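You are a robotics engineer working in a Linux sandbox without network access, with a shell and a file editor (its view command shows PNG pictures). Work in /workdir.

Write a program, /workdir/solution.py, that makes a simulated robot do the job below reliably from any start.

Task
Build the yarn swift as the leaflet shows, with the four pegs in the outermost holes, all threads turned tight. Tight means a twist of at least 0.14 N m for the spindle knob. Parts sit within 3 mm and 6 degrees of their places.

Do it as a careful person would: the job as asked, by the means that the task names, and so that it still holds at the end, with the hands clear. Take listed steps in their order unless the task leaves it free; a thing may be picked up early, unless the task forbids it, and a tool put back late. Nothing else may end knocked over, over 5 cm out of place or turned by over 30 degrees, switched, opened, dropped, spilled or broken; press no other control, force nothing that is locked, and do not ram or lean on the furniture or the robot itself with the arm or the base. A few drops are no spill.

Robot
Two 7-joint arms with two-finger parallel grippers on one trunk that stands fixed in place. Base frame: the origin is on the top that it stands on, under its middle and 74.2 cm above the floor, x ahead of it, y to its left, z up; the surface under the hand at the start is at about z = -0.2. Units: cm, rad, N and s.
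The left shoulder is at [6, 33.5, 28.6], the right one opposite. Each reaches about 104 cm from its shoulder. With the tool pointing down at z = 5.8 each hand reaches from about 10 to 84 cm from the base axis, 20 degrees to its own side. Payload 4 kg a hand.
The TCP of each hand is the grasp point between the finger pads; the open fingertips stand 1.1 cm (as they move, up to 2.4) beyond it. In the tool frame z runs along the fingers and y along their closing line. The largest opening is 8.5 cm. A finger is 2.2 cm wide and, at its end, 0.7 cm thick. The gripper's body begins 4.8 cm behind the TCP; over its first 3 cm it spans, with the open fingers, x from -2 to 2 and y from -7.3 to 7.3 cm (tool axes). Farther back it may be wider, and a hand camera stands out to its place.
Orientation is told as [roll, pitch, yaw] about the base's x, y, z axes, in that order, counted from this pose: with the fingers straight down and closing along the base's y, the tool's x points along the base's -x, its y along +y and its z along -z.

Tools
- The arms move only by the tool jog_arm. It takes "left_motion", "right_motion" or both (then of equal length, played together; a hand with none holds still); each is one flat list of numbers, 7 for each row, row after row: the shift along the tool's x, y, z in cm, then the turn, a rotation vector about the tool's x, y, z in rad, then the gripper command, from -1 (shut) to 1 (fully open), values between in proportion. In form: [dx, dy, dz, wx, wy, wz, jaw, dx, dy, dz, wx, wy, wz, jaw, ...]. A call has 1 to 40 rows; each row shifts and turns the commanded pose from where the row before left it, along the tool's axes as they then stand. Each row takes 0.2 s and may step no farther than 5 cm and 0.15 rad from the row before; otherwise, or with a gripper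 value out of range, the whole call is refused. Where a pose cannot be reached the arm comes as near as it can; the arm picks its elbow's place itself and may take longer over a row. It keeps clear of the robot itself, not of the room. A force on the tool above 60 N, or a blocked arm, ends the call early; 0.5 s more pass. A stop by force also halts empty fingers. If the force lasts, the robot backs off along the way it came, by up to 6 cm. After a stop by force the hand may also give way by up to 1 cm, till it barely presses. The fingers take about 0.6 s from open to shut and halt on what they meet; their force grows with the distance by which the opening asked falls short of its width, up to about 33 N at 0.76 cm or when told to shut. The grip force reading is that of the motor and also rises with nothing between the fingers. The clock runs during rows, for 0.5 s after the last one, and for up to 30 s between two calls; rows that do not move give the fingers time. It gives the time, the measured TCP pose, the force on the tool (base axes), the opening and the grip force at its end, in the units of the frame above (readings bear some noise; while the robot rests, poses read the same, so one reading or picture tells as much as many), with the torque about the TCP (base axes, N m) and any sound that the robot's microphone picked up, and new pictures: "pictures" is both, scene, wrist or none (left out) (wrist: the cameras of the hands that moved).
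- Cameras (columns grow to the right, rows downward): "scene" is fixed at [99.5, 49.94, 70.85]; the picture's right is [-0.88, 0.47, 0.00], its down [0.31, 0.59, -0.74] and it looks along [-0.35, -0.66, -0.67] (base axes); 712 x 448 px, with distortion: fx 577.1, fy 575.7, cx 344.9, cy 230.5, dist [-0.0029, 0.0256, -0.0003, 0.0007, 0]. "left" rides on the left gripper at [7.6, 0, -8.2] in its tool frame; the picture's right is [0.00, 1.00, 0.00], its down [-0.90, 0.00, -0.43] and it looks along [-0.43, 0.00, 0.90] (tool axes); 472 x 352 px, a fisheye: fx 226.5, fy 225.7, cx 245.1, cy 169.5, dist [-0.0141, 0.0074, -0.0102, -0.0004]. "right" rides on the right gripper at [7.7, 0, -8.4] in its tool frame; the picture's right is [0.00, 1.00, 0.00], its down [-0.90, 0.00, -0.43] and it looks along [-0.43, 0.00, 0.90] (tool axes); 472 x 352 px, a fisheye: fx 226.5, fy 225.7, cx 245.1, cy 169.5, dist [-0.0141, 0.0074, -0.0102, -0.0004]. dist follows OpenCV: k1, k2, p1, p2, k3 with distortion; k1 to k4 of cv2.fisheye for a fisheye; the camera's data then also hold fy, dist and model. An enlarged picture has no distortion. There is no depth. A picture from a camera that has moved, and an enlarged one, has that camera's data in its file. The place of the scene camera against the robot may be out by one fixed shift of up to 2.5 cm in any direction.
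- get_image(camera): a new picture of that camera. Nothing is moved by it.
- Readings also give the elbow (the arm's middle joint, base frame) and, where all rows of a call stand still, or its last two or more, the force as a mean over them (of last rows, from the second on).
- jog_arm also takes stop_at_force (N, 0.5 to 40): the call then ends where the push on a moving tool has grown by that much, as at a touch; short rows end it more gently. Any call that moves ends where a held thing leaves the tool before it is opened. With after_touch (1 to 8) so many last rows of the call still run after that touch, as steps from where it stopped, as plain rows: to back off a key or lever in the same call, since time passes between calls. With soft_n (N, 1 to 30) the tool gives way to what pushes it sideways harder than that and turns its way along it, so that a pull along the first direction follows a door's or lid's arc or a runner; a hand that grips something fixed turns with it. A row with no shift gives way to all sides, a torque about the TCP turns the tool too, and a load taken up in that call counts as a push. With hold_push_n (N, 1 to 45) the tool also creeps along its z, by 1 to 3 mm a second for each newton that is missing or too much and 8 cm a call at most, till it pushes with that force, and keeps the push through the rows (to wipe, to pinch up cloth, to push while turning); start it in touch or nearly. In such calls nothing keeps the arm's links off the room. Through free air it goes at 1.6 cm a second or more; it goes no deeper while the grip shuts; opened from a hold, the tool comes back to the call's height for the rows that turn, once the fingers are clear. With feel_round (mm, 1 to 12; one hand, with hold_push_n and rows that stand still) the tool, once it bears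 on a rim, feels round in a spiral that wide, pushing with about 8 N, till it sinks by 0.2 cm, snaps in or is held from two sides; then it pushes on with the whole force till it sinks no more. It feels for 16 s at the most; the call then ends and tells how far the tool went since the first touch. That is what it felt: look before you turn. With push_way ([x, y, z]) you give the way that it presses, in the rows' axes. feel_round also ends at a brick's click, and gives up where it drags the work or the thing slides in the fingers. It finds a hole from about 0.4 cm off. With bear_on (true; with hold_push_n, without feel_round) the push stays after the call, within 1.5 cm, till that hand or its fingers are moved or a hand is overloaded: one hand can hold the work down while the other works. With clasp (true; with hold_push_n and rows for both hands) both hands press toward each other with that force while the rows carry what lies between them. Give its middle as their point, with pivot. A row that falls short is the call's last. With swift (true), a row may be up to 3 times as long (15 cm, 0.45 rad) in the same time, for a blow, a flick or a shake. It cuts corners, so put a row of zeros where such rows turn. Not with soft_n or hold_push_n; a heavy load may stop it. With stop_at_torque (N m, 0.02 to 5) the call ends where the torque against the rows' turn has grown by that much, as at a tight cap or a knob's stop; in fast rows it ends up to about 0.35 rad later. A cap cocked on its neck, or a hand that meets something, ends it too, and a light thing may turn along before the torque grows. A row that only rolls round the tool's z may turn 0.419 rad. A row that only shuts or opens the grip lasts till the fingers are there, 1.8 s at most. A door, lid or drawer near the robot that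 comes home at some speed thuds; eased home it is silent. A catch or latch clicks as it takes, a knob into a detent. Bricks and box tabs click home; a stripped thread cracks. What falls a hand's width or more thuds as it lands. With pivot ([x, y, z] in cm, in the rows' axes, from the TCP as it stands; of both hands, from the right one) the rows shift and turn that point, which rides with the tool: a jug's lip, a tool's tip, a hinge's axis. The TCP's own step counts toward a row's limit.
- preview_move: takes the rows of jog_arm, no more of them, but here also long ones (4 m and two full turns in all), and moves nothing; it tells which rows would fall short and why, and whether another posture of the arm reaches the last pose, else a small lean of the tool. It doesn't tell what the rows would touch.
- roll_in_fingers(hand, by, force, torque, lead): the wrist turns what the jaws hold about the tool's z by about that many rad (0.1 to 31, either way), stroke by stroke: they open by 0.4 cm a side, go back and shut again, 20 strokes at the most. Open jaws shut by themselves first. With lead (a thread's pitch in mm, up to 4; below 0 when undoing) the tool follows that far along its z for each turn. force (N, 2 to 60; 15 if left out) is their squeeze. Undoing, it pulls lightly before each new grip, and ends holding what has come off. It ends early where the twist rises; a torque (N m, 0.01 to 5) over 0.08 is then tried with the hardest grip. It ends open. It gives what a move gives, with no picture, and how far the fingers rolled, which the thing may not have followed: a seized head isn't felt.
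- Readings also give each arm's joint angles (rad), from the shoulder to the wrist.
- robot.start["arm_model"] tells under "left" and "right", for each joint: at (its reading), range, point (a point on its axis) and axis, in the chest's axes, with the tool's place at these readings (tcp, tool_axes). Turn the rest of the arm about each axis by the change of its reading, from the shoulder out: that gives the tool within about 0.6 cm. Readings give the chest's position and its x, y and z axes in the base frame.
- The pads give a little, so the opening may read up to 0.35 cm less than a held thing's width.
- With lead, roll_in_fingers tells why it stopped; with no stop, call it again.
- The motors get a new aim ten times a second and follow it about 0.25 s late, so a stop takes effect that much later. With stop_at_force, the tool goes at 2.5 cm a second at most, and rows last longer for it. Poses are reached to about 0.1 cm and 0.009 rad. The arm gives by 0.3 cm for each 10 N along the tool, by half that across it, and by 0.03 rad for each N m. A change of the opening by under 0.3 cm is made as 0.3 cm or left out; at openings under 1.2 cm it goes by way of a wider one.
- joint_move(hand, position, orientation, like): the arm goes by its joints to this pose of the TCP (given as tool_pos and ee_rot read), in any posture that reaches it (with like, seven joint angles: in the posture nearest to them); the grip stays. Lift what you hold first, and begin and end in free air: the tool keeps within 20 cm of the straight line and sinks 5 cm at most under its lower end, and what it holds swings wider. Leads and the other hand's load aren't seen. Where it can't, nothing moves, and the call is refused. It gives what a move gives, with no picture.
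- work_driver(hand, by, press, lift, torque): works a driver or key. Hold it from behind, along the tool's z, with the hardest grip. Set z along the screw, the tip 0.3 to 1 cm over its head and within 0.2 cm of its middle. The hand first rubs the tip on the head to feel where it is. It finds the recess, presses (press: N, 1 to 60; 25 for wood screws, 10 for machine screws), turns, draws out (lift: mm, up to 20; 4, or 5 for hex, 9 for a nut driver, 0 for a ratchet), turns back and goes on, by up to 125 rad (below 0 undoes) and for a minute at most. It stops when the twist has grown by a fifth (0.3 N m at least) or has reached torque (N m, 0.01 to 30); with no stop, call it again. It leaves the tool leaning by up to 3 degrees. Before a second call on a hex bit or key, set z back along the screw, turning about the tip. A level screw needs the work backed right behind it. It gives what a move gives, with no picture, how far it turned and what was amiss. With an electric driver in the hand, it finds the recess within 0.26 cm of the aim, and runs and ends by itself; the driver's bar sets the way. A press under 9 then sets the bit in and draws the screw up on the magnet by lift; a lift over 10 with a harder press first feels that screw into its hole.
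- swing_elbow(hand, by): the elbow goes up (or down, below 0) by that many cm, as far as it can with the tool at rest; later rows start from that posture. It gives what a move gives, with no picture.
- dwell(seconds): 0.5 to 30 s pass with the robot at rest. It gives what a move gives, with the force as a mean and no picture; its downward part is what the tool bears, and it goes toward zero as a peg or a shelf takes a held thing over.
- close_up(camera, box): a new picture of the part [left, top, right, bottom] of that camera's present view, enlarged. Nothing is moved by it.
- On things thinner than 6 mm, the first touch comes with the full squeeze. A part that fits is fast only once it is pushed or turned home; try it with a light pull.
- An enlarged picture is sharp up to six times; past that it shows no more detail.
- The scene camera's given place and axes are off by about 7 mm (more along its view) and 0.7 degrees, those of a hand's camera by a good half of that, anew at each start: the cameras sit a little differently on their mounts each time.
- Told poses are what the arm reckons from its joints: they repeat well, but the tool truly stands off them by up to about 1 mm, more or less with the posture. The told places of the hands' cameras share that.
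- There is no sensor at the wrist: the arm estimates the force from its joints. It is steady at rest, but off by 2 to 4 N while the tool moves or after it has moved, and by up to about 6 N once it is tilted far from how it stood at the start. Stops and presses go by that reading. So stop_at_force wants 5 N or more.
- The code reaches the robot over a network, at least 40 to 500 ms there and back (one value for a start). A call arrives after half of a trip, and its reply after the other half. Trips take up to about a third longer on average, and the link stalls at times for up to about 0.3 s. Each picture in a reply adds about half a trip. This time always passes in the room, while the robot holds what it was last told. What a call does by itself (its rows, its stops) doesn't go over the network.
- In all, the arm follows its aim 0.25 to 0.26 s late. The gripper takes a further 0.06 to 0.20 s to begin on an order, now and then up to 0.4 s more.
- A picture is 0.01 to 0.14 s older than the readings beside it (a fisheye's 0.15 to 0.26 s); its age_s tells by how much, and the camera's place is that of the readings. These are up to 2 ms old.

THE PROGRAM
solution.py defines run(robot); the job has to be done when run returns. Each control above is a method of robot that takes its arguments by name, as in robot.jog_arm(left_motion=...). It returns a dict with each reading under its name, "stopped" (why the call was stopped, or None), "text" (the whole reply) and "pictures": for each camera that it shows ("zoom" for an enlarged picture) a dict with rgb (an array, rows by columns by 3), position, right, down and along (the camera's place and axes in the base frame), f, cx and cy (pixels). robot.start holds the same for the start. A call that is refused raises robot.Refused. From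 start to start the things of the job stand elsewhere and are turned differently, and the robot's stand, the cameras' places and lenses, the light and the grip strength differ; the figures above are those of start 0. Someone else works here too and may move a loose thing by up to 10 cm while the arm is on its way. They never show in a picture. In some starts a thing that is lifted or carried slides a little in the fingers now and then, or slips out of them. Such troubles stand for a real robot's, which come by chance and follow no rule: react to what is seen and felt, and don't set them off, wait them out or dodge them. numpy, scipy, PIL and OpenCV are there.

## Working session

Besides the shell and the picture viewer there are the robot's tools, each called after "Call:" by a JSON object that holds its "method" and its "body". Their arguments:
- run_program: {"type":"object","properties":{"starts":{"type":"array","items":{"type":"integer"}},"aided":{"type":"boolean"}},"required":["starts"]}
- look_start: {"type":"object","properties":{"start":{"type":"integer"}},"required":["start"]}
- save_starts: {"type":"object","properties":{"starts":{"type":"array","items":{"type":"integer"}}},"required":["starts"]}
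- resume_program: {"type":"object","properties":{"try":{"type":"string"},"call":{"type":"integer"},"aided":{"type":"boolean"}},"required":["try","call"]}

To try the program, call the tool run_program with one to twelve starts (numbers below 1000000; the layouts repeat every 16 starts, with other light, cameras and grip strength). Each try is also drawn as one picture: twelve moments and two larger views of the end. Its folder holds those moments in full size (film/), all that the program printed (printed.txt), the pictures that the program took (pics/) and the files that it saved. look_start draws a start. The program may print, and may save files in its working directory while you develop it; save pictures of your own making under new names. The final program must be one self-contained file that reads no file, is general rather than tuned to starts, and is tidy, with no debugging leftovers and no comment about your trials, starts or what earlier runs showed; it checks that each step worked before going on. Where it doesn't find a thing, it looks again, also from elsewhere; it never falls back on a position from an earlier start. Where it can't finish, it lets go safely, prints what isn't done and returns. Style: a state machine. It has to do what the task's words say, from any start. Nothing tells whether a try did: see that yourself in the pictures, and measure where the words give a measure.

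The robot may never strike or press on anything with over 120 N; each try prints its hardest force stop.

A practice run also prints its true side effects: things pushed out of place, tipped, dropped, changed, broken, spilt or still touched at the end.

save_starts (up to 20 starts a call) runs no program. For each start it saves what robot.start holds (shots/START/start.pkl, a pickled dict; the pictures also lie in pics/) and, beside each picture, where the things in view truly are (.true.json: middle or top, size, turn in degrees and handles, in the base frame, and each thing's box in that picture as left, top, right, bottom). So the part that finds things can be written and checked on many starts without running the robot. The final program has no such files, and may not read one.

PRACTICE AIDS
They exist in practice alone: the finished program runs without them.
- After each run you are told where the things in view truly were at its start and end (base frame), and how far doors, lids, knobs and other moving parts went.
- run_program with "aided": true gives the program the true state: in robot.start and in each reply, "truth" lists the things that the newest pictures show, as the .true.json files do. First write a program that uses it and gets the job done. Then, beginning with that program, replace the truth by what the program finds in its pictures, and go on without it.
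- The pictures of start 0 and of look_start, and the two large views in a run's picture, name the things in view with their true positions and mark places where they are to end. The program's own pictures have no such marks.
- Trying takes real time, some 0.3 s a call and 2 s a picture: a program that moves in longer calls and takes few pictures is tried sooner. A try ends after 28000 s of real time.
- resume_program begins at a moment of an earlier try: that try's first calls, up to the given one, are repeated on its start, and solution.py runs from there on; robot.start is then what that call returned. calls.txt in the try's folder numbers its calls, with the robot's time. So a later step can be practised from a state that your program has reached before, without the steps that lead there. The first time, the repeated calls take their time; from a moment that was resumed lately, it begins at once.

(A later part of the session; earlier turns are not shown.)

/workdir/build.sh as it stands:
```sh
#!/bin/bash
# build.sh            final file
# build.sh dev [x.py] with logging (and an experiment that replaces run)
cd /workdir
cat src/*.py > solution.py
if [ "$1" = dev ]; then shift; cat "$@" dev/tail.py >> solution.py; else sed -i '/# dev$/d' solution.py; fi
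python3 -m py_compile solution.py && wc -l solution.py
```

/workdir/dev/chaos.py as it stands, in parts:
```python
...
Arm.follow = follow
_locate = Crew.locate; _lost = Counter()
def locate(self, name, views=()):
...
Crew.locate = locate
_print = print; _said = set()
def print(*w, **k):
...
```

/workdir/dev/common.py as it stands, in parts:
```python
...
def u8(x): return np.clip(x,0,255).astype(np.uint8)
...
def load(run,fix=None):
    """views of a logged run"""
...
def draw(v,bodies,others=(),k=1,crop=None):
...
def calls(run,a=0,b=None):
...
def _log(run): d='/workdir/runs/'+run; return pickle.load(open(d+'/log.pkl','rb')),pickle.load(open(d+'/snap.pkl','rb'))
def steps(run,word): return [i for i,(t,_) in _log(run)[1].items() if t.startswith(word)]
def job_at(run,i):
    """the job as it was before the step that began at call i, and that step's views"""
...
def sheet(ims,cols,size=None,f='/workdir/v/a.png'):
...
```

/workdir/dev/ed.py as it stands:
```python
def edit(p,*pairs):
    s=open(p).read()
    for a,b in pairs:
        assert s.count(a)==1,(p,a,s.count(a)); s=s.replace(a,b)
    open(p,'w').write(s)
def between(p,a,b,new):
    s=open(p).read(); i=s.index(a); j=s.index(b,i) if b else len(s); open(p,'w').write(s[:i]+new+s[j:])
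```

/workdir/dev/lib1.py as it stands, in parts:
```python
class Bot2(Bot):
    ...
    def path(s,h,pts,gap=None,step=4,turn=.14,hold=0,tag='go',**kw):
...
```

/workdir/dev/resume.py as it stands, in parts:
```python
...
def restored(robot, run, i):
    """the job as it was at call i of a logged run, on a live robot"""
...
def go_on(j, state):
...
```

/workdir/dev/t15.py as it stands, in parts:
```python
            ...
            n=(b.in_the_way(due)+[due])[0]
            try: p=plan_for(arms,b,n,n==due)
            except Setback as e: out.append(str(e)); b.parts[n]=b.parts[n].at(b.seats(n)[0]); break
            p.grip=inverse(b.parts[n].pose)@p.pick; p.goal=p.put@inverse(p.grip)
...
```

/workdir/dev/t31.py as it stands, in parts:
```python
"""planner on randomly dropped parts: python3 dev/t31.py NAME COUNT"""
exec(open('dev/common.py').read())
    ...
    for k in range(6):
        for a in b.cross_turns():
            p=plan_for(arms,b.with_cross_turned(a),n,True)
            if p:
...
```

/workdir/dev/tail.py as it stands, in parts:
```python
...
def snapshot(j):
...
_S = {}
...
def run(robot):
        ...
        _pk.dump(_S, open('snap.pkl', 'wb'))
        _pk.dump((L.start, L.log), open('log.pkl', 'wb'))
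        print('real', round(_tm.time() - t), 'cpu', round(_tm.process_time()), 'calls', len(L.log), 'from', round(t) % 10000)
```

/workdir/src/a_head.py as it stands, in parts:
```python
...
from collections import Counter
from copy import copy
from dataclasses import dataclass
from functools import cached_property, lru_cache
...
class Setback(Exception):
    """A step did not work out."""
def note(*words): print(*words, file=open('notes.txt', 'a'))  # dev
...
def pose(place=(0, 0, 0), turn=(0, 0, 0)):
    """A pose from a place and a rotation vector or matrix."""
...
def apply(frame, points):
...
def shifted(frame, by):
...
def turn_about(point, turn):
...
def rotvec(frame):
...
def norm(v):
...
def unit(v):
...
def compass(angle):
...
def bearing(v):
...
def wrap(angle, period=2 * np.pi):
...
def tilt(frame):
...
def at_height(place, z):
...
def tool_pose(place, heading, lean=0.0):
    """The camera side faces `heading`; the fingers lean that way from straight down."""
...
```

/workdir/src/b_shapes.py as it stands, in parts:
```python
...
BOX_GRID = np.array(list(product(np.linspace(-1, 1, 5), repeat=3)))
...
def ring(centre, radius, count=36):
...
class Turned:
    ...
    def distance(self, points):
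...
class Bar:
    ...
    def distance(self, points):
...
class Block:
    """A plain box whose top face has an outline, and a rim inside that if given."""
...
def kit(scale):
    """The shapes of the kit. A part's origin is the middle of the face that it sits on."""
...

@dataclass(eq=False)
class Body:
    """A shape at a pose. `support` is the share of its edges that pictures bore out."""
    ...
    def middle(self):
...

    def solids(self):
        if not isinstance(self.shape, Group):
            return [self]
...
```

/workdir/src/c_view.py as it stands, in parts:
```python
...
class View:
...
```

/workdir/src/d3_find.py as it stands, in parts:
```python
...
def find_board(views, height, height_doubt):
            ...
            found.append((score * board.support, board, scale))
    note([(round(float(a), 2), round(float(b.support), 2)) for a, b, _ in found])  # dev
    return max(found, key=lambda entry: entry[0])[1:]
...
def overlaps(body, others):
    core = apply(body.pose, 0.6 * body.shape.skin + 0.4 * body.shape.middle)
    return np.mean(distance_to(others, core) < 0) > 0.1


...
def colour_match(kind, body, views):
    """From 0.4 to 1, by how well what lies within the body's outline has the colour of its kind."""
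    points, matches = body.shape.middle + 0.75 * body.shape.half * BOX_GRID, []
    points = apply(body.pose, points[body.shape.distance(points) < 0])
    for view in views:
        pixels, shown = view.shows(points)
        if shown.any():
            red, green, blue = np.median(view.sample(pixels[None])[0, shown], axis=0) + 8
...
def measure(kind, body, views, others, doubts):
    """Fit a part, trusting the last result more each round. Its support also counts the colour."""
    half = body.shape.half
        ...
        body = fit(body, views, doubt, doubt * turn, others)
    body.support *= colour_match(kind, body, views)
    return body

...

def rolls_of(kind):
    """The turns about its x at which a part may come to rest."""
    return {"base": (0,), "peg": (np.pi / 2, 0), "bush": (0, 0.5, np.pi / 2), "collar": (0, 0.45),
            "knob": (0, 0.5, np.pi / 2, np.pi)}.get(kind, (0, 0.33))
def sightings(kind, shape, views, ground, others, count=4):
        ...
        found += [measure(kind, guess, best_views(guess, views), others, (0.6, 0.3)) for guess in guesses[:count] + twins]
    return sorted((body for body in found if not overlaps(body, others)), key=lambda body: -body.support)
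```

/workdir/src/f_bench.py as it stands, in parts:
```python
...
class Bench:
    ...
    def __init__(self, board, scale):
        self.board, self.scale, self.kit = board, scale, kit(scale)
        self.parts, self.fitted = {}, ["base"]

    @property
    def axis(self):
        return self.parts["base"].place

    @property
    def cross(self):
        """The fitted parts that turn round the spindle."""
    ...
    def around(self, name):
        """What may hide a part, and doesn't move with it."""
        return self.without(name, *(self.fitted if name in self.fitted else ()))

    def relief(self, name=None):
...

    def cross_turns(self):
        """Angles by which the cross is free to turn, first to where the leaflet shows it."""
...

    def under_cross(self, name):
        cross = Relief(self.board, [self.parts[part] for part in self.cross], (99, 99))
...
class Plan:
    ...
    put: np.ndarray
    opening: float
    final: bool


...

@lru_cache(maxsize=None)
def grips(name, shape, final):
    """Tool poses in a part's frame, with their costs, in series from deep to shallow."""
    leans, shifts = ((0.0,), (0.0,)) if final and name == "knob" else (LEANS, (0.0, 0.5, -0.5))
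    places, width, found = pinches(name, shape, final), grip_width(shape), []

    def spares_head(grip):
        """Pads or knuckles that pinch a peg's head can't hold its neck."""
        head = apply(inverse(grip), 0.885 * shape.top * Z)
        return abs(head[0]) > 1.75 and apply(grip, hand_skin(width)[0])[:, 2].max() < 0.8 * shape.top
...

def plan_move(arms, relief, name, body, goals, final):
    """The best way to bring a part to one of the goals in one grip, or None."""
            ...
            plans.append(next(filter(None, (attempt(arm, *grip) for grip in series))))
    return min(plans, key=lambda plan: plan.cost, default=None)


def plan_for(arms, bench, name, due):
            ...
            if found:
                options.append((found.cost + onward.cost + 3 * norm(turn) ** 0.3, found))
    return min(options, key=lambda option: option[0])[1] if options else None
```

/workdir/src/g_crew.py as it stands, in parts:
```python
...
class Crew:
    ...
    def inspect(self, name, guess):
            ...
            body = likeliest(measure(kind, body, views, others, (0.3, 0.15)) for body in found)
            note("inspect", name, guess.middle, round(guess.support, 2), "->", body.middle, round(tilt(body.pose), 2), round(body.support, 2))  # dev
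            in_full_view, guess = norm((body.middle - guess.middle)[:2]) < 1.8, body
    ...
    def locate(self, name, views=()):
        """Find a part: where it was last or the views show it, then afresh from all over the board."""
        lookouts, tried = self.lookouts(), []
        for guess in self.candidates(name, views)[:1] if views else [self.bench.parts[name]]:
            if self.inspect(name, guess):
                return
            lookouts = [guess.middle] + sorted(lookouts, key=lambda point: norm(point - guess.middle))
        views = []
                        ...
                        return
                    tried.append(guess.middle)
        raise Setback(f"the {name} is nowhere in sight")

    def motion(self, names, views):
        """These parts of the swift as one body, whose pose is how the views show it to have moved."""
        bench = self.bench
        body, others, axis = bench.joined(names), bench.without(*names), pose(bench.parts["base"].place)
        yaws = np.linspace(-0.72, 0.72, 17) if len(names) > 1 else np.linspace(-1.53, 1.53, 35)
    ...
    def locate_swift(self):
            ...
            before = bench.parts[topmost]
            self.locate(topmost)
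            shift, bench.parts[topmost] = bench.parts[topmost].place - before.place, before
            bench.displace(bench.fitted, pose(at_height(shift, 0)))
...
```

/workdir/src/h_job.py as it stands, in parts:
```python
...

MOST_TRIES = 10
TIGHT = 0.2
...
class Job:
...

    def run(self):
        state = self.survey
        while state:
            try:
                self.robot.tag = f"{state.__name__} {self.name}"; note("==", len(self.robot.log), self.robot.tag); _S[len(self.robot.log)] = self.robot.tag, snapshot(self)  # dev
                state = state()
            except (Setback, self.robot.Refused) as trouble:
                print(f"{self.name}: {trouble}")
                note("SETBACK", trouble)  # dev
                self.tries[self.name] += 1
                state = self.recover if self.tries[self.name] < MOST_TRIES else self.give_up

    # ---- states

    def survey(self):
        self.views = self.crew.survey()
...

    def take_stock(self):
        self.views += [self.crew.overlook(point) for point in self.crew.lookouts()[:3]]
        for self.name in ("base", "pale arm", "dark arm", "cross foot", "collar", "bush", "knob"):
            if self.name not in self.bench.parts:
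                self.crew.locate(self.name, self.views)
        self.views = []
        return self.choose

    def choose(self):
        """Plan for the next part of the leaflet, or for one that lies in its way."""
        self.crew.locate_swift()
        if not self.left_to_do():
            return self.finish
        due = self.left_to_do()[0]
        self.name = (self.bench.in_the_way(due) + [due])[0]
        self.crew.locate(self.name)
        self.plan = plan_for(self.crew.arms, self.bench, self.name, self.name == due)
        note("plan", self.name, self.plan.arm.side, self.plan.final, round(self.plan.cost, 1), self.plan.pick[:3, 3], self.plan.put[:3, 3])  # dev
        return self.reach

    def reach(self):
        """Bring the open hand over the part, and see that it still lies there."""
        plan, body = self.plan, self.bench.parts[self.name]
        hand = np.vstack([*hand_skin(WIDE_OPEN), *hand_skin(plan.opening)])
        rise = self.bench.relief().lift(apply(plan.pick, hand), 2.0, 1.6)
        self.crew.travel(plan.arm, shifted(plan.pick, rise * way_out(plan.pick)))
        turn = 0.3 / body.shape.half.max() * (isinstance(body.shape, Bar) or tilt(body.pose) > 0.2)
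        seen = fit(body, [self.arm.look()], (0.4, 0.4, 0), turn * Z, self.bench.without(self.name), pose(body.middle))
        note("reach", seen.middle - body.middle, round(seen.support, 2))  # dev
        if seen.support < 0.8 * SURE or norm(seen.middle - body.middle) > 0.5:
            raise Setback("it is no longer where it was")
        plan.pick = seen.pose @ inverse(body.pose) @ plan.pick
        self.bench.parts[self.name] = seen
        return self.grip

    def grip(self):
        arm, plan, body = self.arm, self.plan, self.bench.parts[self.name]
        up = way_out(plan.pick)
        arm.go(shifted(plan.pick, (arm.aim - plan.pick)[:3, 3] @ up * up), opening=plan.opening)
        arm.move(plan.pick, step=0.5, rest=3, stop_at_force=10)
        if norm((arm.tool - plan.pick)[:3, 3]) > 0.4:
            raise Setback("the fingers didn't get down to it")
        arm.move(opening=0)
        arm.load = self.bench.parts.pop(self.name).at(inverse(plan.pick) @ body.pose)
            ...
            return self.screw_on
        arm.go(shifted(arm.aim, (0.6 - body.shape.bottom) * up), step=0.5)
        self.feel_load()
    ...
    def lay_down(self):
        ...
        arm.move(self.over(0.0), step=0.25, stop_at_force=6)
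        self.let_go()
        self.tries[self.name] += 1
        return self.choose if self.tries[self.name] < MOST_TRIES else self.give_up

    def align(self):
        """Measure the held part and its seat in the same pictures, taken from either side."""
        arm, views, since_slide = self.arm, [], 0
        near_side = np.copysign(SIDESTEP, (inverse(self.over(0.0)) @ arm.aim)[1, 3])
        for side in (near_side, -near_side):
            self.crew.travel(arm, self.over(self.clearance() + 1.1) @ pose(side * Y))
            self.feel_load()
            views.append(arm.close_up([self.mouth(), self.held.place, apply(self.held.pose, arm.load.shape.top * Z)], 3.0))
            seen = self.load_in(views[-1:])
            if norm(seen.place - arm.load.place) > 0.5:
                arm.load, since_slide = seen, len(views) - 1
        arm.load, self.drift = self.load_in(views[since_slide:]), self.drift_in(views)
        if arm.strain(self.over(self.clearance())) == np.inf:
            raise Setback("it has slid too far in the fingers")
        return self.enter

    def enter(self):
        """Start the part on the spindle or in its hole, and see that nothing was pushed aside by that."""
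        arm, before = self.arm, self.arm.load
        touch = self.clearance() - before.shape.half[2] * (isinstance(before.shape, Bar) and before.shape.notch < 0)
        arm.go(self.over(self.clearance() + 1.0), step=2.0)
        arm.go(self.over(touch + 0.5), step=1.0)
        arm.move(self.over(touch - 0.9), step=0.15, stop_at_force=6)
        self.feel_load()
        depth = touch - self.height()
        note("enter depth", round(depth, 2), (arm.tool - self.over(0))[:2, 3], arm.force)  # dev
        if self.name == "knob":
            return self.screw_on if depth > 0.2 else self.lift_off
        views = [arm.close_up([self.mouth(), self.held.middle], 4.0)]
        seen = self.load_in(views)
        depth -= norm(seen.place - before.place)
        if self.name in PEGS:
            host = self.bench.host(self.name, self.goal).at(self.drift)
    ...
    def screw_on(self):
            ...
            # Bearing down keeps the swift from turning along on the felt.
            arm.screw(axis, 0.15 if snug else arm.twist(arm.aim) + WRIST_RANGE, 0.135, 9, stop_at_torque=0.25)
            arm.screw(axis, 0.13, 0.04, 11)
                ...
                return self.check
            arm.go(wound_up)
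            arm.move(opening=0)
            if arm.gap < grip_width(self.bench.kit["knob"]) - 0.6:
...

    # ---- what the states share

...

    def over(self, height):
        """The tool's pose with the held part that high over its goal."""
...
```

View /workdir/v/a.png

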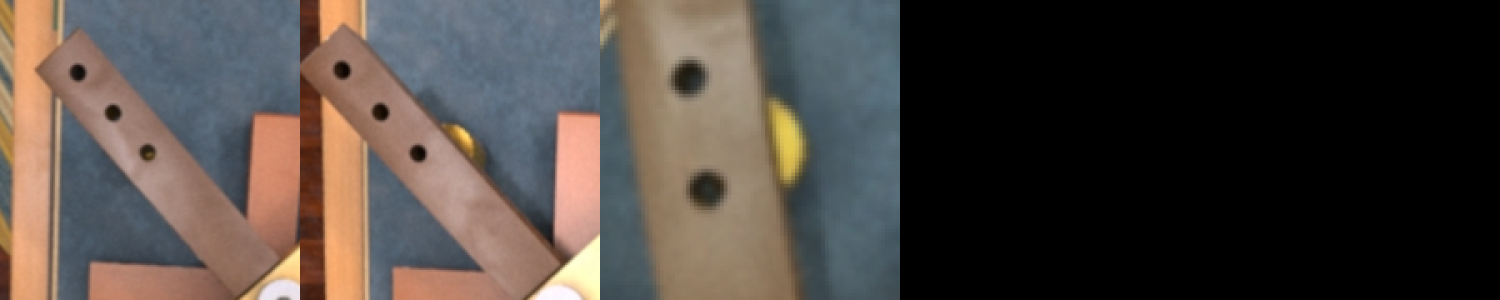

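```bash
cd /workdir && export OMP_NUM_THREADS=1 OPENBLAS_NUM_THREADS=1; cat > /tmp/e.py <<'E'
exec(open('/workdir/dev/ed.py').read())
edit('src/a_head.py',('from copy import copy\n','from contextlib import suppress\nfrom copy import copy\n'))
edit('src/b_shapes.py',('''    def solids(self):
''','''    @property
    def core(self):
        return apply(self.pose, core_of(self.shape))

    def solids(self):
'''),('''@dataclass(eq=False)
class Body:''','''@lru_cache(maxsize=None)
def core_of(shape):
    """Points well inside a shape."""
    points = shape.middle + 0.7 * shape.half * BOX_GRID
    return points[shape.distance(points) < 0]


@dataclass(eq=False)
class Body:'''))
edit('src/d3_find.py',('''    core = apply(body.pose, 0.6 * body.shape.skin + 0.4 * body.shape.middle)
    return np.mean(distance_to(others, core) < 0) > 0.1
''','''    return np.mean(distance_to(others, body.core) < -0.25) > 0.1
'''),('''    points, matches = body.shape.middle + 0.75 * body.shape.half * BOX_GRID, []
    points = apply(body.pose, points[body.shape.distance(points) < 0])
    for view in views:
        pixels, shown = view.shows(points)
''','''    matches = []
    for view in views:
        pixels, shown = view.shows(body.core)
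'''),('''Its support also counts the colour."""''','''Its support counts colour and room too."""'''),
('''    body.support *= colour_match(kind, body, views)
''','''    body.support *= colour_match(kind, body, views) * (0.5 if overlaps(body, others) else 1)
'''),('''    return sorted((body for body in found if not overlaps(body, others)), key=lambda body: -body.support)''','''    return sorted(found, key=lambda body: -body.support)'''),
('''"peg": (np.pi / 2, 0), "bush"''','''"peg": (np.pi / 2, 0, 1.3, 1.85), "bush"'''),
('''    note([(round''','''    if not found:
        raise Setback("it is nowhere in sight")
    note([(round'''),
('''def rolls_of(kind):''','''def right_way_round(knob, views, expected):
    """A knob as it is or turned end for end: by its dark bore where an end shows, else as expected."""
    twin, vote = knob.turned(np.pi * knob.pose[:3, 0]), 0.5 * knob.pose[:3, 2] @ expected.pose[:3, 2]
    twin.support = knob.support
    for view, (body, sign) in product(views, ((knob, 1), (twin, -1))):
        pixels, shown = view.shows(apply(body.pose, np.array([ring(0, radius)[:, :3] for radius in (0.2, 0.9)])))
        if shown.all() and unit(body.place - view.pose[:3, 3]) @ body.pose[:3, 2] > 0.3:
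            bore, face = np.median(view.sample(pixels).sum(-1), axis=1)
            note("bore", sign, round(bore / face, 2))  # dev
            vote += sign if bore < 0.8 * face else -sign
    return knob if vote > 0 else twin


def rolls_of(kind):'''))
edit('src/f_bench.py',('''        """What may hide a part, and doesn't move with it."""
        return self.without(name, *(self.fitted if name in self.fitted else ()))
''','''        """What may hide or bear a part, and doesn't move with it."""
        return [self.table] + self.without(name, *(self.fitted if name in self.fitted else ()))
'''),('''        self.parts, self.fitted = {}, ["base"]
''','''        self.table = Body(Block(scale, 200, 200, -20, -1), board.pose)
        self.parts, self.fitted = {}, ["base"]
'''),('''    opening: float
    final: bool
''','''    opening: float
    final: bool = False
'''))
between('src/f_bench.py','    def cross_turns(self):','    def under_cross(','''    def turn_home(self):
        """The angle by which the cross has to turn to stand as in the leaflet."""
        return wrap(rotvec(self.as_in_leaflet("dark arm").pose @ inverse(self.parts["dark arm"].pose))[2], np.pi)

''')
edit('src/f_bench.py',('''    return min(plans, key=lambda plan: plan.cost, default=None)
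''','''    return cheapest(plans)
'''),('''def plan_move(arms,''','''def cheapest(plans):
    return min((plan for plan in plans if plan and plan.cost < np.inf), key=lambda plan: plan.cost, default=None)


def plan_move(arms,'''),
('''                options.append((found.cost + onward.cost + 3 * norm(turn) ** 0.3, found))
    return min(options, key=lambda option: option[0])[1] if options else None
''','''                found.cost += onward.cost + 3 * norm(turn) ** 0.3
                options.append(found)
    return cheapest(options)


def plan_turn(arms, bench, angle):
    """A plan to turn the cross by one of its arms, if that is worth it and nothing is in its way."""
    if not bench.cross or abs(angle) < 0.06:
        return None
    turns = [turn_about(bench.axis, share * angle * Z) for share in np.linspace(0, 1, 31)]
    skin, loose, plans = bench.joined(bench.cross).skin, bench.without(*bench.fitted), []
    room = [distance_to(loose, apply(turn, skin)).min() for turn in turns]
    if min(room) < min(room[0], 0.4):
        return None
    for name in bench.cross[:2]:
        bar, width = bench.parts[name], grip_width(bench.kit[name])
        before, after = bench.relief(name), bench.with_cross_turned(angle).relief(name)
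        for arm, offset, heading in product(arms, (9, -9), (0, np.pi)):
            pick = bar.pose @ tool_pose(bar.shape.middle + offset * X + (fingertip(width) - 0.5) * Z, heading)
            (pick_cost, opening), (put_cost, _) = crowding(before, pick, width), crowding(after, turns[-1] @ pick, width)
            strain = sum(arm.strain(turn @ pick, leeway(False)) for turn in turns[::15])
            plans.append(Plan(pick_cost + put_cost + strain, arm, pick, turns[-1] @ pick, opening))
    return cheapest(plans)


def plan_drag(arms, bench, name):
    """A plan to roll or draw a part a little into the open, with the shut fingers on top of it."""
    body, relief, plans = bench.parts[name], bench.relief(name), []
    ways, edges = compass(np.arange(16) * np.pi / 8), body.edges(body.middle + 30 * Z)[:, :3]
    blocked = [sum(relief.lift(body.skin + far * way, 0, 0) > 0.5 for far in (0.5, 1, 1.5, 2, 3)) for way in ways]
    way = unit(unit(at_height(bench.board.place - body.middle, 0)) - blocked @ ways)
    top = edges[np.argmax(edges[:, 2] - 0.05 * norm(edges - body.middle))]
    place = top + 0.5 * unit(at_height(body.middle - top, 0)) + (fingertip(0) + 0.5) * Z
    for arm, heading in product(arms, (bearing(way), bearing(-way))):
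        pick = tool_pose(place, heading)
        put = shifted(pick, 2 * way)
        plans.append(Plan(sum(arm.strain(tool) + crowding(relief, tool, 0)[0] for tool in (pick, put)), arm, pick, put, 0))
    return cheapest(plans)
'''))
edit('src/g_crew.py',('''            note("inspect", name,''','''            if name == "knob":
                body = right_way_round(body, views, guess)
            note("inspect", name,'''),
('''then afresh from all over the board."""''','''then afresh. Returns whether it did."""'''),
('''            if self.inspect(name, guess):
                return
            lookouts''','''            if self.inspect(name, guess):
                return True
            lookouts'''),
('''                        return
                    tried.append(guess.middle)
        raise Setback(f"the {name} is nowhere in sight")
''','''                        return True
                    tried.append(guess.middle)
        return False
'''),('''            self.locate(topmost)
''','''            if not self.locate(topmost):
                break
'''),('pose(bench.parts["base"].place)','pose(bench.axis)'))
between('src/h_job.py','    def run(self):','    # ---- states','''    def run(self):
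        state = self.survey
        while state and self.tries[self.name] < MOST_TRIES:
            try:
                self.robot.tag = f"{state.__name__} {self.name}"; note("==", len(self.robot.log), self.robot.tag); _S[len(self.robot.log)] = self.robot.tag, snapshot(self)  # dev
                state = state()
            except (Setback, self.robot.Refused) as trouble:
                print(f"{self.name}: {trouble}")
                note("SETBACK", trouble)  # dev
                self.tries[self.name] += 1
                state = self.recover
        if state:
            self.give_up()

''')
between('src/h_job.py','    def take_stock(self):','        turn = 0.3 / body','''    def take_stock(self):
        self.views += [self.crew.overlook(point) for point in self.crew.lookouts()[:3]]
        for self.name in ("base", "pale arm", "dark arm", "cross foot", "collar", "bush", "knob"):
            if self.name not in self.bench.parts and not self.crew.locate(self.name, self.views):
                raise Setback("it is nowhere in sight")
        self.views = []
        return self.choose

    def choose(self):
        """Find the next part of the leaflet, or one that lies in its way."""
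        self.crew.locate_swift()
        if not self.left_to_do():
            return self.review
        due = self.left_to_do()[0]
        self.name = (self.bench.in_the_way(due) + [due])[0]
        return self.devise if self.crew.locate(self.name) else self.uncover

    def uncover(self):
        """A part that can't be seen may lie under the cross."""
        self.tries[self.name] += 1
        self.plan = cheapest(plan_turn(self.crew.arms, self.bench, angle) for angle in (0.5, -0.5))
        if not self.plan:
            raise Setback("it is nowhere in sight")
        return self.turn_cross

    def devise(self):
        """Plan the part's move. The cross is kept as in the leaflet, unless it hinders that."""
        arms, bench, due = self.crew.arms, self.bench, self.name == self.left_to_do()[0]
        for angle in (bench.turn_home(), 0, 0.4, -0.4, 0.8, -0.8):
            turn = plan_turn(arms, bench, angle)
            move = (turn or angle == 0) and plan_for(arms, bench.with_cross_turned(angle), self.name, due)
            if move:
                self.plan = turn or move
                note("plan", self.name, round(angle, 2), self.plan.arm.side, self.plan.final, round(self.plan.cost, 1), self.plan.pick[:3, 3], self.plan.put[:3, 3])  # dev
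                return self.turn_cross if turn else self.reach
        self.plan = plan_drag(arms, bench, self.name)
        if not self.plan:
            raise Setback("it can't be gripped where it is")
        return self.drag

    def turn_cross(self):
        plan, axis = self.plan, self.bench.axis
        arm, turn = plan.arm, rotvec(plan.put @ inverse(plan.pick))
        self.hover()
        self.descend()
        arm.move(opening=0)
        arm.go(*[turn_about(axis, share * turn) @ plan.pick for share in np.linspace(0, 1, 20)], stop_at_force=10)
        arm.move(opening=plan.opening)
        self.bench.displace(self.bench.cross, turn_about(axis, turn))
        self.tries[self.name] += 1
        return self.choose

    def drag(self):
        arm, way = self.plan.arm, (self.plan.put - self.plan.pick)[:3, 3]
        self.hover()
        self.descend()
        if arm.move(shifted(arm.aim, -1.2 * Z), step=0.1, stop_at_force=5):
            note("drag", (arm.tool - self.plan.pick)[:3, 3], arm.force, way)  # dev
            arm.move(shifted(arm.aim, way), step=0.2, rest=1, hold_push_n=6)
        note("dragged", (arm.tool - self.plan.pick)[:3, 3], arm.force)  # dev
        arm.go(shifted(arm.aim, 2 * Z), step=0.4)
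        self.tries[self.name] += 1
        return self.choose

    def reach(self):
        """Bring the open hand over the part, and see that it still lies there."""
        plan, body = self.plan, self.bench.parts[self.name]
        self.hover()
''')
edit('src/h_job.py',('''        up = way_out(plan.pick)
        arm.go(shifted(plan.pick, (arm.aim - plan.pick)[:3, 3] @ up * up), opening=plan.opening)
        arm.move(plan.pick, step=0.5, rest=3, stop_at_force=10)
        if norm((arm.tool - plan.pick)[:3, 3]) > 0.4:
            raise Setback("the fingers didn't get down to it")
''','''        self.descend()
'''),('(0.6 - body.shape.bottom) * up), step=0.5)','(0.6 - body.shape.bottom) * way_out(plan.pick)), step=0.5)'),
('''        self.tries[self.name] += 1
        return self.choose if self.tries[self.name] < MOST_TRIES else self.give_up
''','''        self.tries[self.name] += 1
        return self.choose
'''),('stop_at_torque=0.25)','stop_at_torque=0.19)'),('MOST_TRIES = 10','MOST_TRIES = 14'),
('''            arm.go(wound_up)
''','''            # Bearing down has left the commanded pose too low, so the hand winds back at a height.
            arm.go(shifted(arm.aim, Z), shifted(wound_up, Z))
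            arm.aim = arm.tool
            arm.go(wound_up)
'''),('''    def over(self, height):''','''    def hover(self):
        """Bring the open hand over the plan's first pose."""
        plan = self.plan
        hand = np.vstack([*hand_skin(WIDE_OPEN), *hand_skin(plan.opening)])
        rise = self.bench.relief().lift(apply(plan.pick, hand), 2.0, 1.6)
        self.crew.travel(plan.arm, shifted(plan.pick, rise * way_out(plan.pick)))

    def descend(self):
        arm, pick, up = self.arm, self.plan.pick, way_out(self.plan.pick)
        arm.go(shifted(pick, (arm.aim - pick)[:3, 3] @ up * up), opening=self.plan.opening)
        arm.move(pick, step=0.5, rest=3, stop_at_force=10)
        if norm((arm.tool - pick)[:3, 3]) > 0.4:
            raise Setback("the fingers didn't get down to it")

    def over(self, height):'''))
between('src/h_job.py','''        self.let_go()
        return self.choose if self.tries''','    # ---- what the states share','''        self.let_go()
        return self.choose

    def review(self):
        """See that the cross stands as in the leaflet, and that all pegs are still in it."""
        bench = self.bench
        self.name, self.plan = "cross", plan_turn(self.crew.arms, bench, bench.turn_home())
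        if self.plan and self.tries[self.name] < 2:
            return self.turn_cross
        for name in PEGS:
            seat = bench.parts[name]
            if not self.crew.inspect(name, seat) or norm((bench.parts[name].middle - seat.middle)[:2]) > 1.5:
                bench.fitted.remove(name)
                raise Setback(f"{name} has come out")
        return self.finish

    def finish(self):
        self.crew.travel(self.arm, self.arm.rest_pose())
        print("The swift is built.")
        return None

    def give_up(self):
        """Say what is left, put down what is held and take the hand away."""
        arm, troubles = self.arm, suppress(Setback, self.robot.Refused)
        print("Not done: " + ", ".join(self.left_to_do() or ["the last check"]))
        with troubles:
            if arm.load and self.holding():
                self.plan.final = False
                self.replan()()
        with troubles:
            if arm.load and self.holding():
                self.set_down()
            arm.move(opening=max(arm.opening, arm.gap + 1.5))
            arm.move(shifted(arm.aim, max(0, 26 - arm.aim[2, 3]) * Z))

''')
edit('dev/t15.py',('''            try: p=plan_for(arms,b,n,n==due)
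            except Setback as e: out.append(str(e));''','''            p=plan_for(arms,b,n,n==due)
            if not p: out.append('FAIL '+n);'''))
edit('dev/t31.py',('''        for a in b.cross_turns():
            p=plan_for(''','''        for a in (b.turn_home(),0,.4,-.4,.8,-.8):
            p=(a==0 or plan_turn(arms,b,a)) and plan_for('''))
between('dev/chaos.py','_locate = Crew','_print =','')
E
python3 /tmp/e.py; ./build.sh dev; python3 dev/t15.py $(seq 0 15) 2>&1 | cut -c1-260
```

```text
1950 solution.py
0 6 dark*[ -5. -11.]:r l0.15 c2.2 t1.4>-0.2 | foot*[-20.  -4.]:r l0.38 MIS-0.34 c4.5 t-1.5>-0.9 | foot:r l0.15 c1.7 t-1.0>-0.6 | pale:r l0.15 c2.7 t1.7>0.3
1 5 knob*[-5.  2.]:r l0.55 c2.4 t-0.4>-1.0
2 7 dark*[ -6. -12.]:r l0.35 c2.8 t0.9>-0.6 | foot:r l0.35 c2.1 t1.6>-1.0 | bush:r l0.55 c1.5 t0.1>0.6 | collar*[-12.   2.]:l l0.00 c2.8 t-0.0>-0.4 | knob:l l0.00 c2.1 t0.1>-0.1
3 2 foot:r l0.55 c2.7 t1.6>-1.1 | knob*[-8.  2.]:r l0.00 c0.1 t0.0>-0.1
4 6 collar*[-6. -3.]:l l0.15 c3.1 t-0.1>0.0 | knob*[-6.  3.]:r l0.00 c0.0 t-0.0>-0.1
5 3 foot:r l0.55 c2.9 t1.6>-1.1 | knob*[-9.  2.]:r l0.35 c1.1 t0.0>0.6
6 3 collar:r l0.15 c2.5 t0.0>0.0 | knob*[-4.  4.]:r l0.00 c0.4 t0.1>-0.0
7 5 foot*[-27. -12.]:r l0.19 MIS0.22 c4.4 t1.5>0.9 | knob*[-4. -4.]:r l0.00 c0.1 t-0.1>-0.1 | dark:r l0.15 c2.5 t1.7>-1.5
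8 4 foot*[-17. -12.]:r l0.34 MIS0.34 c15.5 t1.5>0.7 | foot:r l0.15 c3.2 t0.7>-0.8 | pale:l l0.15 c1.8 t-1.0>1.3 | collar:r l0.15 c3.1 t0.1>0.1 | knob*[-3.  2.]:r l0.00 c0.1 t-0.1>-0.0
9 7 foot:l l0.80 c3.4 t-0.5>-2.2 | collar*[-5. -6.]:r l0.00 c2.8 t-0.1>0.0
10 3 dark:l l-0.30 c4.1 t2.3>-0.4 | collar:r l0.15 c1.8 t-0.0>0.0 | knob*[-3.  3.]:r l0.00 c0.1 t-0.1>0.0
11 4 dark*[ -2. -11.]:r l0.15 c3.1 t1.2>-0.4 | collar:r l0.15 c1.7 t-0.1>-0.1
12 6 dark*[-27.  -6.]:l l0.35 c1.6 t-1.2>-0.0 | foot*[-7. -8.]:r l0.35 MIS0.36 c6.2 t1.3>-0.6 | foot:l l0.15 c2.4 t0.7>0.2 | collar:l l0.00 c1.9 t-0.1>-0.1
13 7 bush:l l0.80 c3.5 t0.7>-1.1 | collar*[-4. -4.]:l l0.00 c3.2 t-0.0>0.0 | knob*[-3.  2.]:r l0.00 c0.1 t-0.1>-0.1
14 2 
15 2 foot:r l0.35 c1.8 t1.7>-0.9
```

```bash
cd /workdir && export OMP_NUM_THREADS=1 OPENBLAS_NUM_THREADS=1; cat > dev/t36.py <<'E'
"""search regression on logged runs: first candidate right/wrong supports"""
exec(open('/workdir/dev/common.py').read())
import os
note=lambda*a:0
for d in sys.argv[1:]:
    run=os.path.basename(d)
    try: i=steps(run,'choose')[0]
    except Exception: continue
    j,_=job_at(run,i); b=j.bench; T=dict(b.parts)
    if 'take_stock' not in str([t for t,_ in _log(run)[1].values()][:2]): continue
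    W=[v for v in load(run,{a.side:a.fix for a in j.crew.arms}) if v.fisheye is not None][:17]
    b.parts={n:T[n] for n in PEGS}; out=[]; t=time.time()
    for n in ('base','pale arm','dark arm','cross foot','collar','bush','knob'):
        f=sightings(n,b.kit[n],W,b.ground(n,b.board.place,52,28),b.around(n))
        good=[x.support for x in f if norm((x.middle-T[n].middle)[:2])<1.2]+[0]; bad=[x.support for x in f if norm((x.middle-T[n].middle)[:2])>2]+[0]
        b.parts[n]=T[n]; out.append(f"{good[0]*100:.0f}/{bad[0]*100:.0f}"+'!'*int(bad[0]>good[0]-.03))
    print(run,*out,round(time.time()-t),flush=True)
E
timeout 570 python3 dev/t36.py runs/02[346]_*
```

```text
023_start0 50/21 59/44 48/33 56/24 48/24 50/30 0/68! 22
023_start1 52/33 50/35 47/28 40/22 47/17 52/26 40/29 23
023_start10 50/37 49/35 46/33 57/15 45/12 49/28 68/32 23
023_start11 46/26 57/38 48/30 59/16 47/22 57/24 71/20 23
023_start12 49/22 48/33 40/28 45/26 44/18 42/25 66/32 23
023_start13 50/32 54/38 47/30 55/26 38/18 38/19 65/27 22
023_start2 47/26 47/30 45/31 50/18 42/22 47/24 68/34 22
023_start3 48/33 55/37 53/33 59/18 48/20 55/22 67/27 20
023_start6 51/31 46/30 50/31 57/23 45/34 50/29 59/29 21
023_start7 52/28 55/35 53/35 58/32 51/28 60/25 63/25 21
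023_start8 47/22 42/28 49/29 52/29 49/22 45/27 70/30 21
023_start9 53/35 56/39 52/33 53/23 42/32 53/20 58/25 21
024_start10 48/35 52/36 48/32 53/29 44/12 42/16 65/33 22
024_start12 50/28 48/35 42/29 45/25 43/16 39/27 64/31 23
024_start13 49/31 50/36 45/28 53/34 37/24 40/21 56/27 22
024_start14 45/22 41/27 41/26 44/20 33/20 41/23 55/29 22
024_start15 47/26 45/34 45/28 51/33 46/18 45/23 68/27 23
024_start34 51/28 46/35 46/31 56/27 46/22 54/25 69/32 23
024_start35 52/28 37/27 43/30 47/24 46/14 43/26 66/30 22
024_start4 53/34 62/43 59/37 63/35 54/27 59/32 68/27 22
024_start42 42/40! 60/41 54/34 57/14 47/17 51/22 61/30 22
024_start47 45/32 49/33 44/28 51/18 44/17 46/25 65/36 23
024_start5 50/32 57/38 54/32 52/23 42/16 44/19 51/27 23
024_start6 52/34 47/31 52/31 56/20 44/34 50/26 57/31 22
026_start48 47/21 46/33 43/28 44/17 41/16 46/20 61/27 23
```

```bash
cd /workdir && export OMP_NUM_THREADS=1 OPENBLAS_NUM_THREADS=1; grep -h "inspect knob" runs/023_start0/notes.txt; python3 - <<'E'
exec(open('/workdir/dev/common.py').read())
note=lambda*a:0
for run,n in(('023_start0','knob'),('024_start42','base')):
    i=steps(run,'choose')[0]; j,_=job_at(run,i); b=j.bench; T=dict(b.parts)
    W=[v for v in load(run,{a.side:a.fix for a in j.crew.arms}) if v.fisheye is not None][:17]
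    if n=='base': b.parts={n:T[n] for n in PEGS}
    f=sightings(n,b.kit[n],W,b.ground(n,b.board.place,52,28),b.around(n))
    print(run,T[n].middle,T['cross foot'].middle,[(x.middle.round(1).tolist(),round(tilt(x.pose),1),round(x.support,2)) for x in f[:4]])
E
python3 dev/mock.py 14 | grep -v touch
```

```text
inspect knob [ 60.824 -38.353   1.91 ] 0.69 -> [ 57.923 -41.824   2.318] 1.65 0.23
inspect knob [ 76.486 -40.594   0.587] 0.75 -> [ 80.513 -37.421   1.537] 0.18 0.26
inspect knob [ 60.824 -38.353   1.91 ] 0.69 -> [ 57.593 -42.048   1.884] 1.78 0.27
inspect knob [ 76.492 -40.622   0.574] 0.78 -> [ 80.558 -37.352   1.412] 0.29 0.25
inspect knob [ 60.824 -38.353   1.91 ] 0.69 -> [ 57.281 -42.438   1.793] 0.01 0.42
inspect knob [ 57.281 -42.438   1.777] 0.0 -> [ 57.275 -42.423   1.803] 0.03 0.45
023_start0 [ 57.281 -42.438   1.777] [ 76.103 -40.578   1.705] [([60.8, -38.3, 1.9], np.float64(0.0), np.float64(0.68)), ([60.8, -38.3, 1.9], np.float64(0.0), np.float64(0.66)), ([60.8, -38.3, 1.9], np.float64(3.1), np.float64(0.41)), ([60.8, -38.3, 1.8], np.float64(1.3), np.float64(0.25))]
024_start42 [59.321 11.734  4.54 ] [ 67.445 -26.724   1.189] [([59.2, 11.8, 4.4], np.float64(0.0), np.float64(0.42)), ([51.8, -17.7, 4.3], np.float64(0.0), np.float64(0.4)), ([67.4, -26.6, 4.4], np.float64(0.0), np.float64(0.28)), ([45.9, -27.2, 4.4], np.float64(0.0), np.float64(0.21))]
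  MOCK 7 WRIST STOP right
  MOCK 7 joint move roll -0.06833364005414522
The swift is built.
real 139 cpu 138 calls 461 from 1763
14 t 759 off: {}
```

```bash
cd /workdir && export OMP_NUM_THREADS=1 OPENBLAS_NUM_THREADS=1; sed -i 's/for self.name in ("base", "pale arm", "dark arm", "cross foot"/for self.name in ("pale arm", "dark arm", "base", "cross foot"/' src/h_job.py; sed -i "s/for n in ('base','pale arm','dark arm'/for n in ('pale arm','dark arm','base'/" dev/t36.py
cat > dev/res.sh <<'E'
#!/bin/bash
# dev/res.sh RUN CALL STATE [extra.py]: build a solution.py that goes on from there
cd /workdir; printf "\ndef run(robot):\n    go_on(restored(robot, '$1', $2), '$3')\n" > dev/x1.py; shift 3; ./build.sh dev dev/resume.py dev/x1.py "$@"
E
chmod +x dev/res.sh; for s in 48 51 55 57 60; do echo $s $(grep -m2 -A2 "DROP" <(tac runs/026_start$s/notes.txt) | head -0) $(grep -A2 "SETBACK DROP" runs/026_start$s/notes.txt | tail -1); done; sed -n 309,312p runs/026_start57/calls.txt | cut -c1-100; head -3 runs/026_start57/calls.txt | cut -c1-100; python3 -c "
exec(open('/workdir/dev/common.py').read()); calls('026_start57',308,312)"; dev/res.sh 026_start57 310 choose
```

```text
48 == 505 choose peg 4
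51 == 498 choose peg 4
55 == 162 choose knob
57 == 310 choose knob
60 == 517 choose peg 4
309 565.8 s jog_arm
310 567.0 s jog_arm
311 568.0 s jog_arm
312 570.0 s jog_arm
1 5.6 s jog_arm
2 5.7 s get_image
3 11.3 s jog_arm
309 jog_ l 12 565.8 [46.47, 0.29, 11.83] 0.0 [0.4, 0.1, 1.4] [ 0.8  0.7  0.2  1.5 -0.2  1.   0.2]  align knob
310 jog_ l 1 567.0 [46.48, 0.29, 11.82] 4.76 [0.3, 0.2, 1.4] [ 0.8  0.7  0.2  1.5 -0.2  1.   0.2]  recover knob
311 jog_ l 2 568.0 [46.42, 0.26, 13.61] 4.76 [0.5, 0.4, -0.2] [ 0.8  0.7  0.2  1.5 -0.2  1.   0.2]  choose knob
312 jog_ l 7 570.0 [40.92, 8.84, 20.49] 8.5 [-0.1, 0.1, -0.2] [ 0.7  0.2  0.2  2.1 -0.2  0.5  0.3]  choose knob
1972 solution.py
```

Call:
{"method": "resume_program", "body": {"try": "026_start57", "call": 310, "aided": true}}

```text
start 57: the program ran to its end; ended at 1297 s after 368 calls; force stops 0; side effects: none; picture: runs/027_start57/film.png
truly, at the start (base frame, cm): cross foot middle [80.2, -20.7, 1.8], turned -56.0 degrees; spacer bush middle [65.9, -17.2, 2.2], turned 13.0 degrees; dark swift arm middle [60.0, -23.3, 1.8], turned 135.0 degrees; pale swift arm middle [54.9, -28.5, 1.8], turned 135.0 degrees; nylon collar middle [55.9, 1.1, 1.3], turned -45.0 degrees; yarn peg middle [30.7, 26.6, 6.7], turned 135.0 degrees; yarn peg middle [25.9, 21.7, 6.7], turned 135.0 degrees; yarn peg middle [21.1, 16.8, 6.7], turned 135.0 degrees; yarn peg middle [16.2, 12.0, 6.7], turned 135.0 degrees; spindle knob middle [52.0, -7.6, 1.9], turned 18.0 degrees; yarn swift leaflet middle [36.3, -39.8, 12.5], turned 130.0 degrees; swift base middle [38.9, 4.0, 5.3], turned 135.0 degrees; yarn swift project board middle [49.3, -6.4, 1.3], turned 135.0 degrees
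truly, at the end (base frame, cm): cross foot middle [38.9, 3.9, 1.8], turned -135.0 degrees; spacer bush middle [38.9, 3.8, 4.1], turned 57.0 degrees; dark swift arm middle [38.8, 3.8, 6.5], turned -179.0 degrees; pale swift arm middle [38.8, 3.8, 6.5], turned -90.0 degrees; nylon collar middle [38.8, 3.8, 7.9], turned -48.0 degrees; yarn peg middle [30.7, 26.6, 6.7], turned 135.0 degrees; yarn peg middle [25.9, 21.7, 6.7], turned 135.0 degrees; yarn peg middle [21.1, 16.8, 6.7], turned 135.0 degrees; yarn peg middle [16.2, 12.0, 6.7], turned 135.0 degrees; spindle knob middle [52.0, 3.4, 1.9], turned -107.0 degrees; swift base middle [38.9, 3.8, 5.3], turned 135.0 degrees; yarn swift project board middle [49.3, -6.4, 1.3], turned 135.0 degrees; yarn swift leaflet middle [36.3, -39.8, 12.5], turned 130.0 degrees
knob: it can't be gripped where it is
knob: it can't be gripped where it is
knob: it is no longer where it was
Not done: knob, peg 1, peg 2, peg 3, peg 4
real 859 cpu 203 calls 368 from 2601
```

```bash
cd /workdir && export OMP_NUM_THREADS=1 OPENBLAS_NUM_THREADS=1; python3 dev/tl.py 027_start57 0 400 swift | sed 's/T\[52.0,3.4,1.9\]y-107t180//' | cut -c1-420 | head -50
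```

```text
0 choose knob  | bore -1 1.01 | bore -1 1.05 | inspect knob [46.47 0.28 1.86] 0.0 -> [46.77 0.84 1.73] 0.08 0.11 | inspect knob [50.98 4.85 1.89] 0.41 -> [51.85 1.15 2.47] 1.6 0.37 | bore -1 1.03 | bore -1 0.74 | inspect knob [51.85 1.15 2.47] 0.37 -> [52.06 3.20 2.53] 3.14 0.39
19 devise knob  | SETBACK it can't be gripped where it is
19 recover knob 
19 choose knob  | inspect knob [52.06 3.20 2.53] 0.0 -> [53.65 6.97 2.67] 1.62 0.38 | inspect knob [53.65 6.97 2.67] 0.38 -> [56.87 11.16 2.21] 1.51 0.24 | inspect knob [56.86 4.20 2.01] 0.42 -> [56.22 6.21 2.93] 1.76 0.3 | inspect knob [56.22 6.21 2.93] 0.3 -> [57.10 2.60 1.91] 3.08 0.54
41 devise knob  | SETBACK it can't be gripped where it is
41 recover knob 
41 choose knob  | inspect knob [57.10 2.60 1.86] 0.0 -> [56.45 7.06 2.72] 1.76 0.43 | inspect knob [56.45 7.06 2.72] 0.43 -> [56.33 4.55 3.01] 1.6 0.31
53 devise knob  | plan knob 0.4 left False 0.1 [38.9 -5.03 8.28] [42.40 -4.31 8.28]
53 turn_cross knob 
59 choose knob  | inspect knob [56.33 4.55 3.01] 0.31 -> [52.04 3.44 2.02] 0.03 0.34 | bore -1 0.68 | bore -1 0.59 | inspect knob [52.04 3.44 2.02] 0.34 -> [52.04 3.42 1.97] 3.13 0.26 | bore -1 0.67 | bore -1 0.6 | inspect knob [52.09 3.46 2.70] 0.84 -> [52.05 3.43 2.01] 3.12 0.27 | bore -1 1.03 | inspect knob [36.51 -21.66 1.42] 0.5 -> [35.73 -22.66 0.77] 1.34 0.34
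89 devise knob  | plan knob -0.39 left False 0.1 [42.35 -4.35 8.28] [38.96 -5.03 8.28]
89 turn_cross knob 
95 choose knob  | bore -1 1.0 | inspect knob [35.73 -22.66 0.77] 0.34 -> [36.49 -23.07 0.07] 1.31 0.15 | bore -1 1.05 | inspect knob [38.26 -13.57 2.40] 0.69 -> [39.24 -14.05 2.30] 1.32 0.41
110 devise knob  | plan knob 0.4 left False 0.1 [39.12 -5.01 8.28] [42.61 -4.21 8.28]
110 turn_cross knob 
116 choose knob  | bore -1 0.96 | bore -1 1.05 | inspect knob [39.24 -14.05 2.30] 0.41 -> [38.87 -15.67 2.18] 0.52 0.09 | inspect knob [48.81 -12.08 2.33] 0.74 -> [45.58 -13.03 2.42] 1.67 0.64 | inspect knob [45.58 -13.03 2.42] 0.64 -> [48.54 -9.87 2.59] 1.71 0.31
135 devise knob  | plan knob -0.4 left False 0.1 [42.45 -4.30 8.28] [38.93 -5.04 8.28]
135 turn_cross knob 
141 choose knob  | bore -1 1.0 | bore -1 1.0 | inspect knob [48.54 -9.87 2.59] 0.31 -> [51.05 -11.31 2.72] 0.59 0.09 | bore -1 1.0 | bore -1 1.03 | inspect knob [52.09 3.57 1.75] 0.55 -> [52.05 3.40 2.03] 0.01 0.28 | inspect knob [37.39 -22.60 1.30] 0.48 -> [38.92 -20.33 -0.78] 1.59 0.29 | inspect knob [38.92 -20.33 -0.78] 0.29 -> [37.02 -18.52 1.64] 1.52 0.37
165 devise knob  | plan knob 0 left False 9.6 [36.62 -18.92 3.18] [54.35 -7.00 3.97]
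165 reach knob  | reach [-0.32 0.54 -0.] 0.19 | SETBACK it is no longer where it was
167 recover knob 
167 choose knob  | bore -1 1.05 | inspect knob [37.02 -18.52 1.64] 0.37 -> [36.84 -19.06 0.95] 1.38 0.25 | inspect knob [40.03 -14.52 2.56] 0.73 -> [38.44 -14.47 2.73] 1.51 0.56
181 devise knob  | plan knob 0.4 left False 0.1 [39.02 -5.12 8.28] [42.51 -4.36 8.28]
181 turn_cross knob 
187 choose knob  | bore -1 0.99 | inspect knob [38.44 -14.47 2.73] 0.56 -> [37.64 -14.82 2.77] 1.45 0.12 | inspect knob [48.66 -12.26 2.34] 0.73 -> [45.21 -13.19 2.40] 1.69 0.68 | inspect knob [45.21 -13.19 2.40] 0.68 -> [45.84 -13.12 2.86] 1.65 0.39
206 devise knob  | plan knob -0.39 left False 0.1 [42.37 -4.39 8.28] [38.93 -5.10 8.28]
206 turn_cross knob 
212 choose knob  | bore -1 0.98 | inspect knob [45.84 -13.12 2.86] 0.39 -> [48.82 -11.60 1.49] 0.47 0.08 | bore -1 1.03 | inspect knob [36.82 -14.69 2.30] 0.71 -> [40.44 -13.47 2.27] 0.36 0.31 | inspect knob [40.44 -13.47 2.27] 0.31 -> [37.13 -15.18 2.47] 1.47 0.47
231 devise knob  | plan knob 0.4 left False 0.1 [39.09 -5.08 8.28] [42.57 -4.29 8.28]
231 turn_cross knob 
237 choose knob  | bore -1 1.0 | inspect knob [37.13 -15.18 2.47] 0.47 -> [37.07 -18.67 0.73] 1.48 0.26 | inspect knob [37.07 -18.67 0.73] 0.26 -> [39.00 -20.26 -0.76] 1.53 0.25 | inspect knob [47.78 -12.18 1.88] 0.53 -> [50.87 -9.90 3.21] 1.46 0.31 | inspect knob [50.87 -9.90 3.21] 0.31 -> [49.66 -10.23 2.85] 1.45 0.14 | bore -1 1.02 | inspect knob [39.01 -19.81 1.51] 0.38 -> [38.95 -21.16 0.90] 1.39 0.28 | bore -1 
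299 uncover knob 
299 turn_cross knob 
306 choose knob  | bore -1 1.0 | inspect knob [37.13 -15.18 2.47] 0.47 -> [36.79 -18.94 0.73] 1.48 0.32 | bore -1 1.01 | inspect knob [36.79 -18.94 0.73] 0.32 -> [38.86 -21.09 0.93] 1.51 0.34
319 devise knob 
319 drag knob  | dragged [0.03 0.03 -1.15] [0.1 -0.7 -0.1]
325 choose knob  | inspect knob [38.86 -21.09 0.93] 0.34 -> [37.05 -18.52 1.81] 1.54 0.33 | bore -1 1.05 | inspect knob [37.05 -18.52 1.81] 0.33 -> [36.83 -19.02 0.84] 1.38 0.26 | bore -1 1.04 | inspect knob [34.94 -20.54 1.52] 0.45 -> [35.70 -22.64 0.75] 1.27 0.34 | bore -1 1.01 | inspect knob [35.70 -22.64 0.75] 0.34 -> [38.57 -21.51 1.97] 1.49 0.23 | inspect knob [30.93 -20.18 1.29] 0.38 -> [26.05 -19.98 0.86] 1.3
360 devise knob  | plan knob -0.9 left False 0.1 [45.96 -1.72 8.28] [38.92 -5.14 8.28]
360 turn_cross knob 
```

```bash
cd /workdir && export OMP_NUM_THREADS=1 OPENBLAS_NUM_THREADS=1; cat dev/snap.py; python3 - <<'E'
exec(open('/workdir/dev/ed.py').read())
edit('/workdir/dev/tail.py',("_pk.dump((L.start, L.log)","_pk.dump((L.start, L.log)"))
exec(open('/workdir/dev/common.py').read())
run='027_start57'; ims=[]
j,V=job_at(run,59); b=j.bench; K=b.kit['knob']
k=resting(K,np.pi*X); k=k.at(shifted(k.pose,np.array([52.04,3.43,b.board.place[2]])))
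Zs=[v for v in V if v.fisheye is None]
ims+=[u8(Zs[4].rgb),draw(Zs[5],[k],b.without('knob'))]
for a,c in((116,135),(167,181),(19,41)):
    _,V=job_at(run,a); j,_=job_at(run,c); ims.append(draw(V[-1],[j.bench.parts['knob']],j.bench.without('knob')))
sheet(ims,5,380)
E
```

```text
"""python3 dev/snap.py RUN...: replays a logged run with its own solution.py and saves the job's state before each step"""
import sys,pickle,os,glob,numpy as np
class Replay:
    class Refused(Exception): pass
    def __init__(s,start,log,i=0): s.start,s.all,s.log=start,log,log[:i]
    def __getattr__(s,name):
        def call(**kw):
            e=s.all[len(s.log)]; assert e[0]==name,(len(s.log),e[0],name); s.log.append(e); return e[2]
        return call
def snapshot(j):
    b=j.bench; p=j.plan
    return b and dict(name=j.name,board=b.board.pose,scale=b.scale,parts={n:x.pose.copy() for n,x in b.parts.items()},fitted=list(b.fitted),active=j.crew.active.side,
        arms={a.side:{k:getattr(a,k) for k in('fix','aim','tool','gap','opening','roll','joints')} for a in j.crew.arms},
        plan=p and dict(vars(p),arm=p.arm.side),load=j.arm.load and j.arm.load.pose,goal=j.goal,drift=j.drift)
if __name__=='__main__':
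  for run in sys.argv[1:]:
    d='/workdir/runs/'+run; g={'__name__':'__main__'}; exec(open(d+'/solution.py').read(),g); R=Replay(*pickle.load(open(d+'/log.pkl','rb'))); S={}
    g['note']=lambda *w:isinstance(w[0],str) and w[0]=='==' and S.update({w[1]:(w[2],snapshot(j))})
    j=g['Job'](R); j.run(); pickle.dump(S,open(d+'/snap.pkl','wb'))
```

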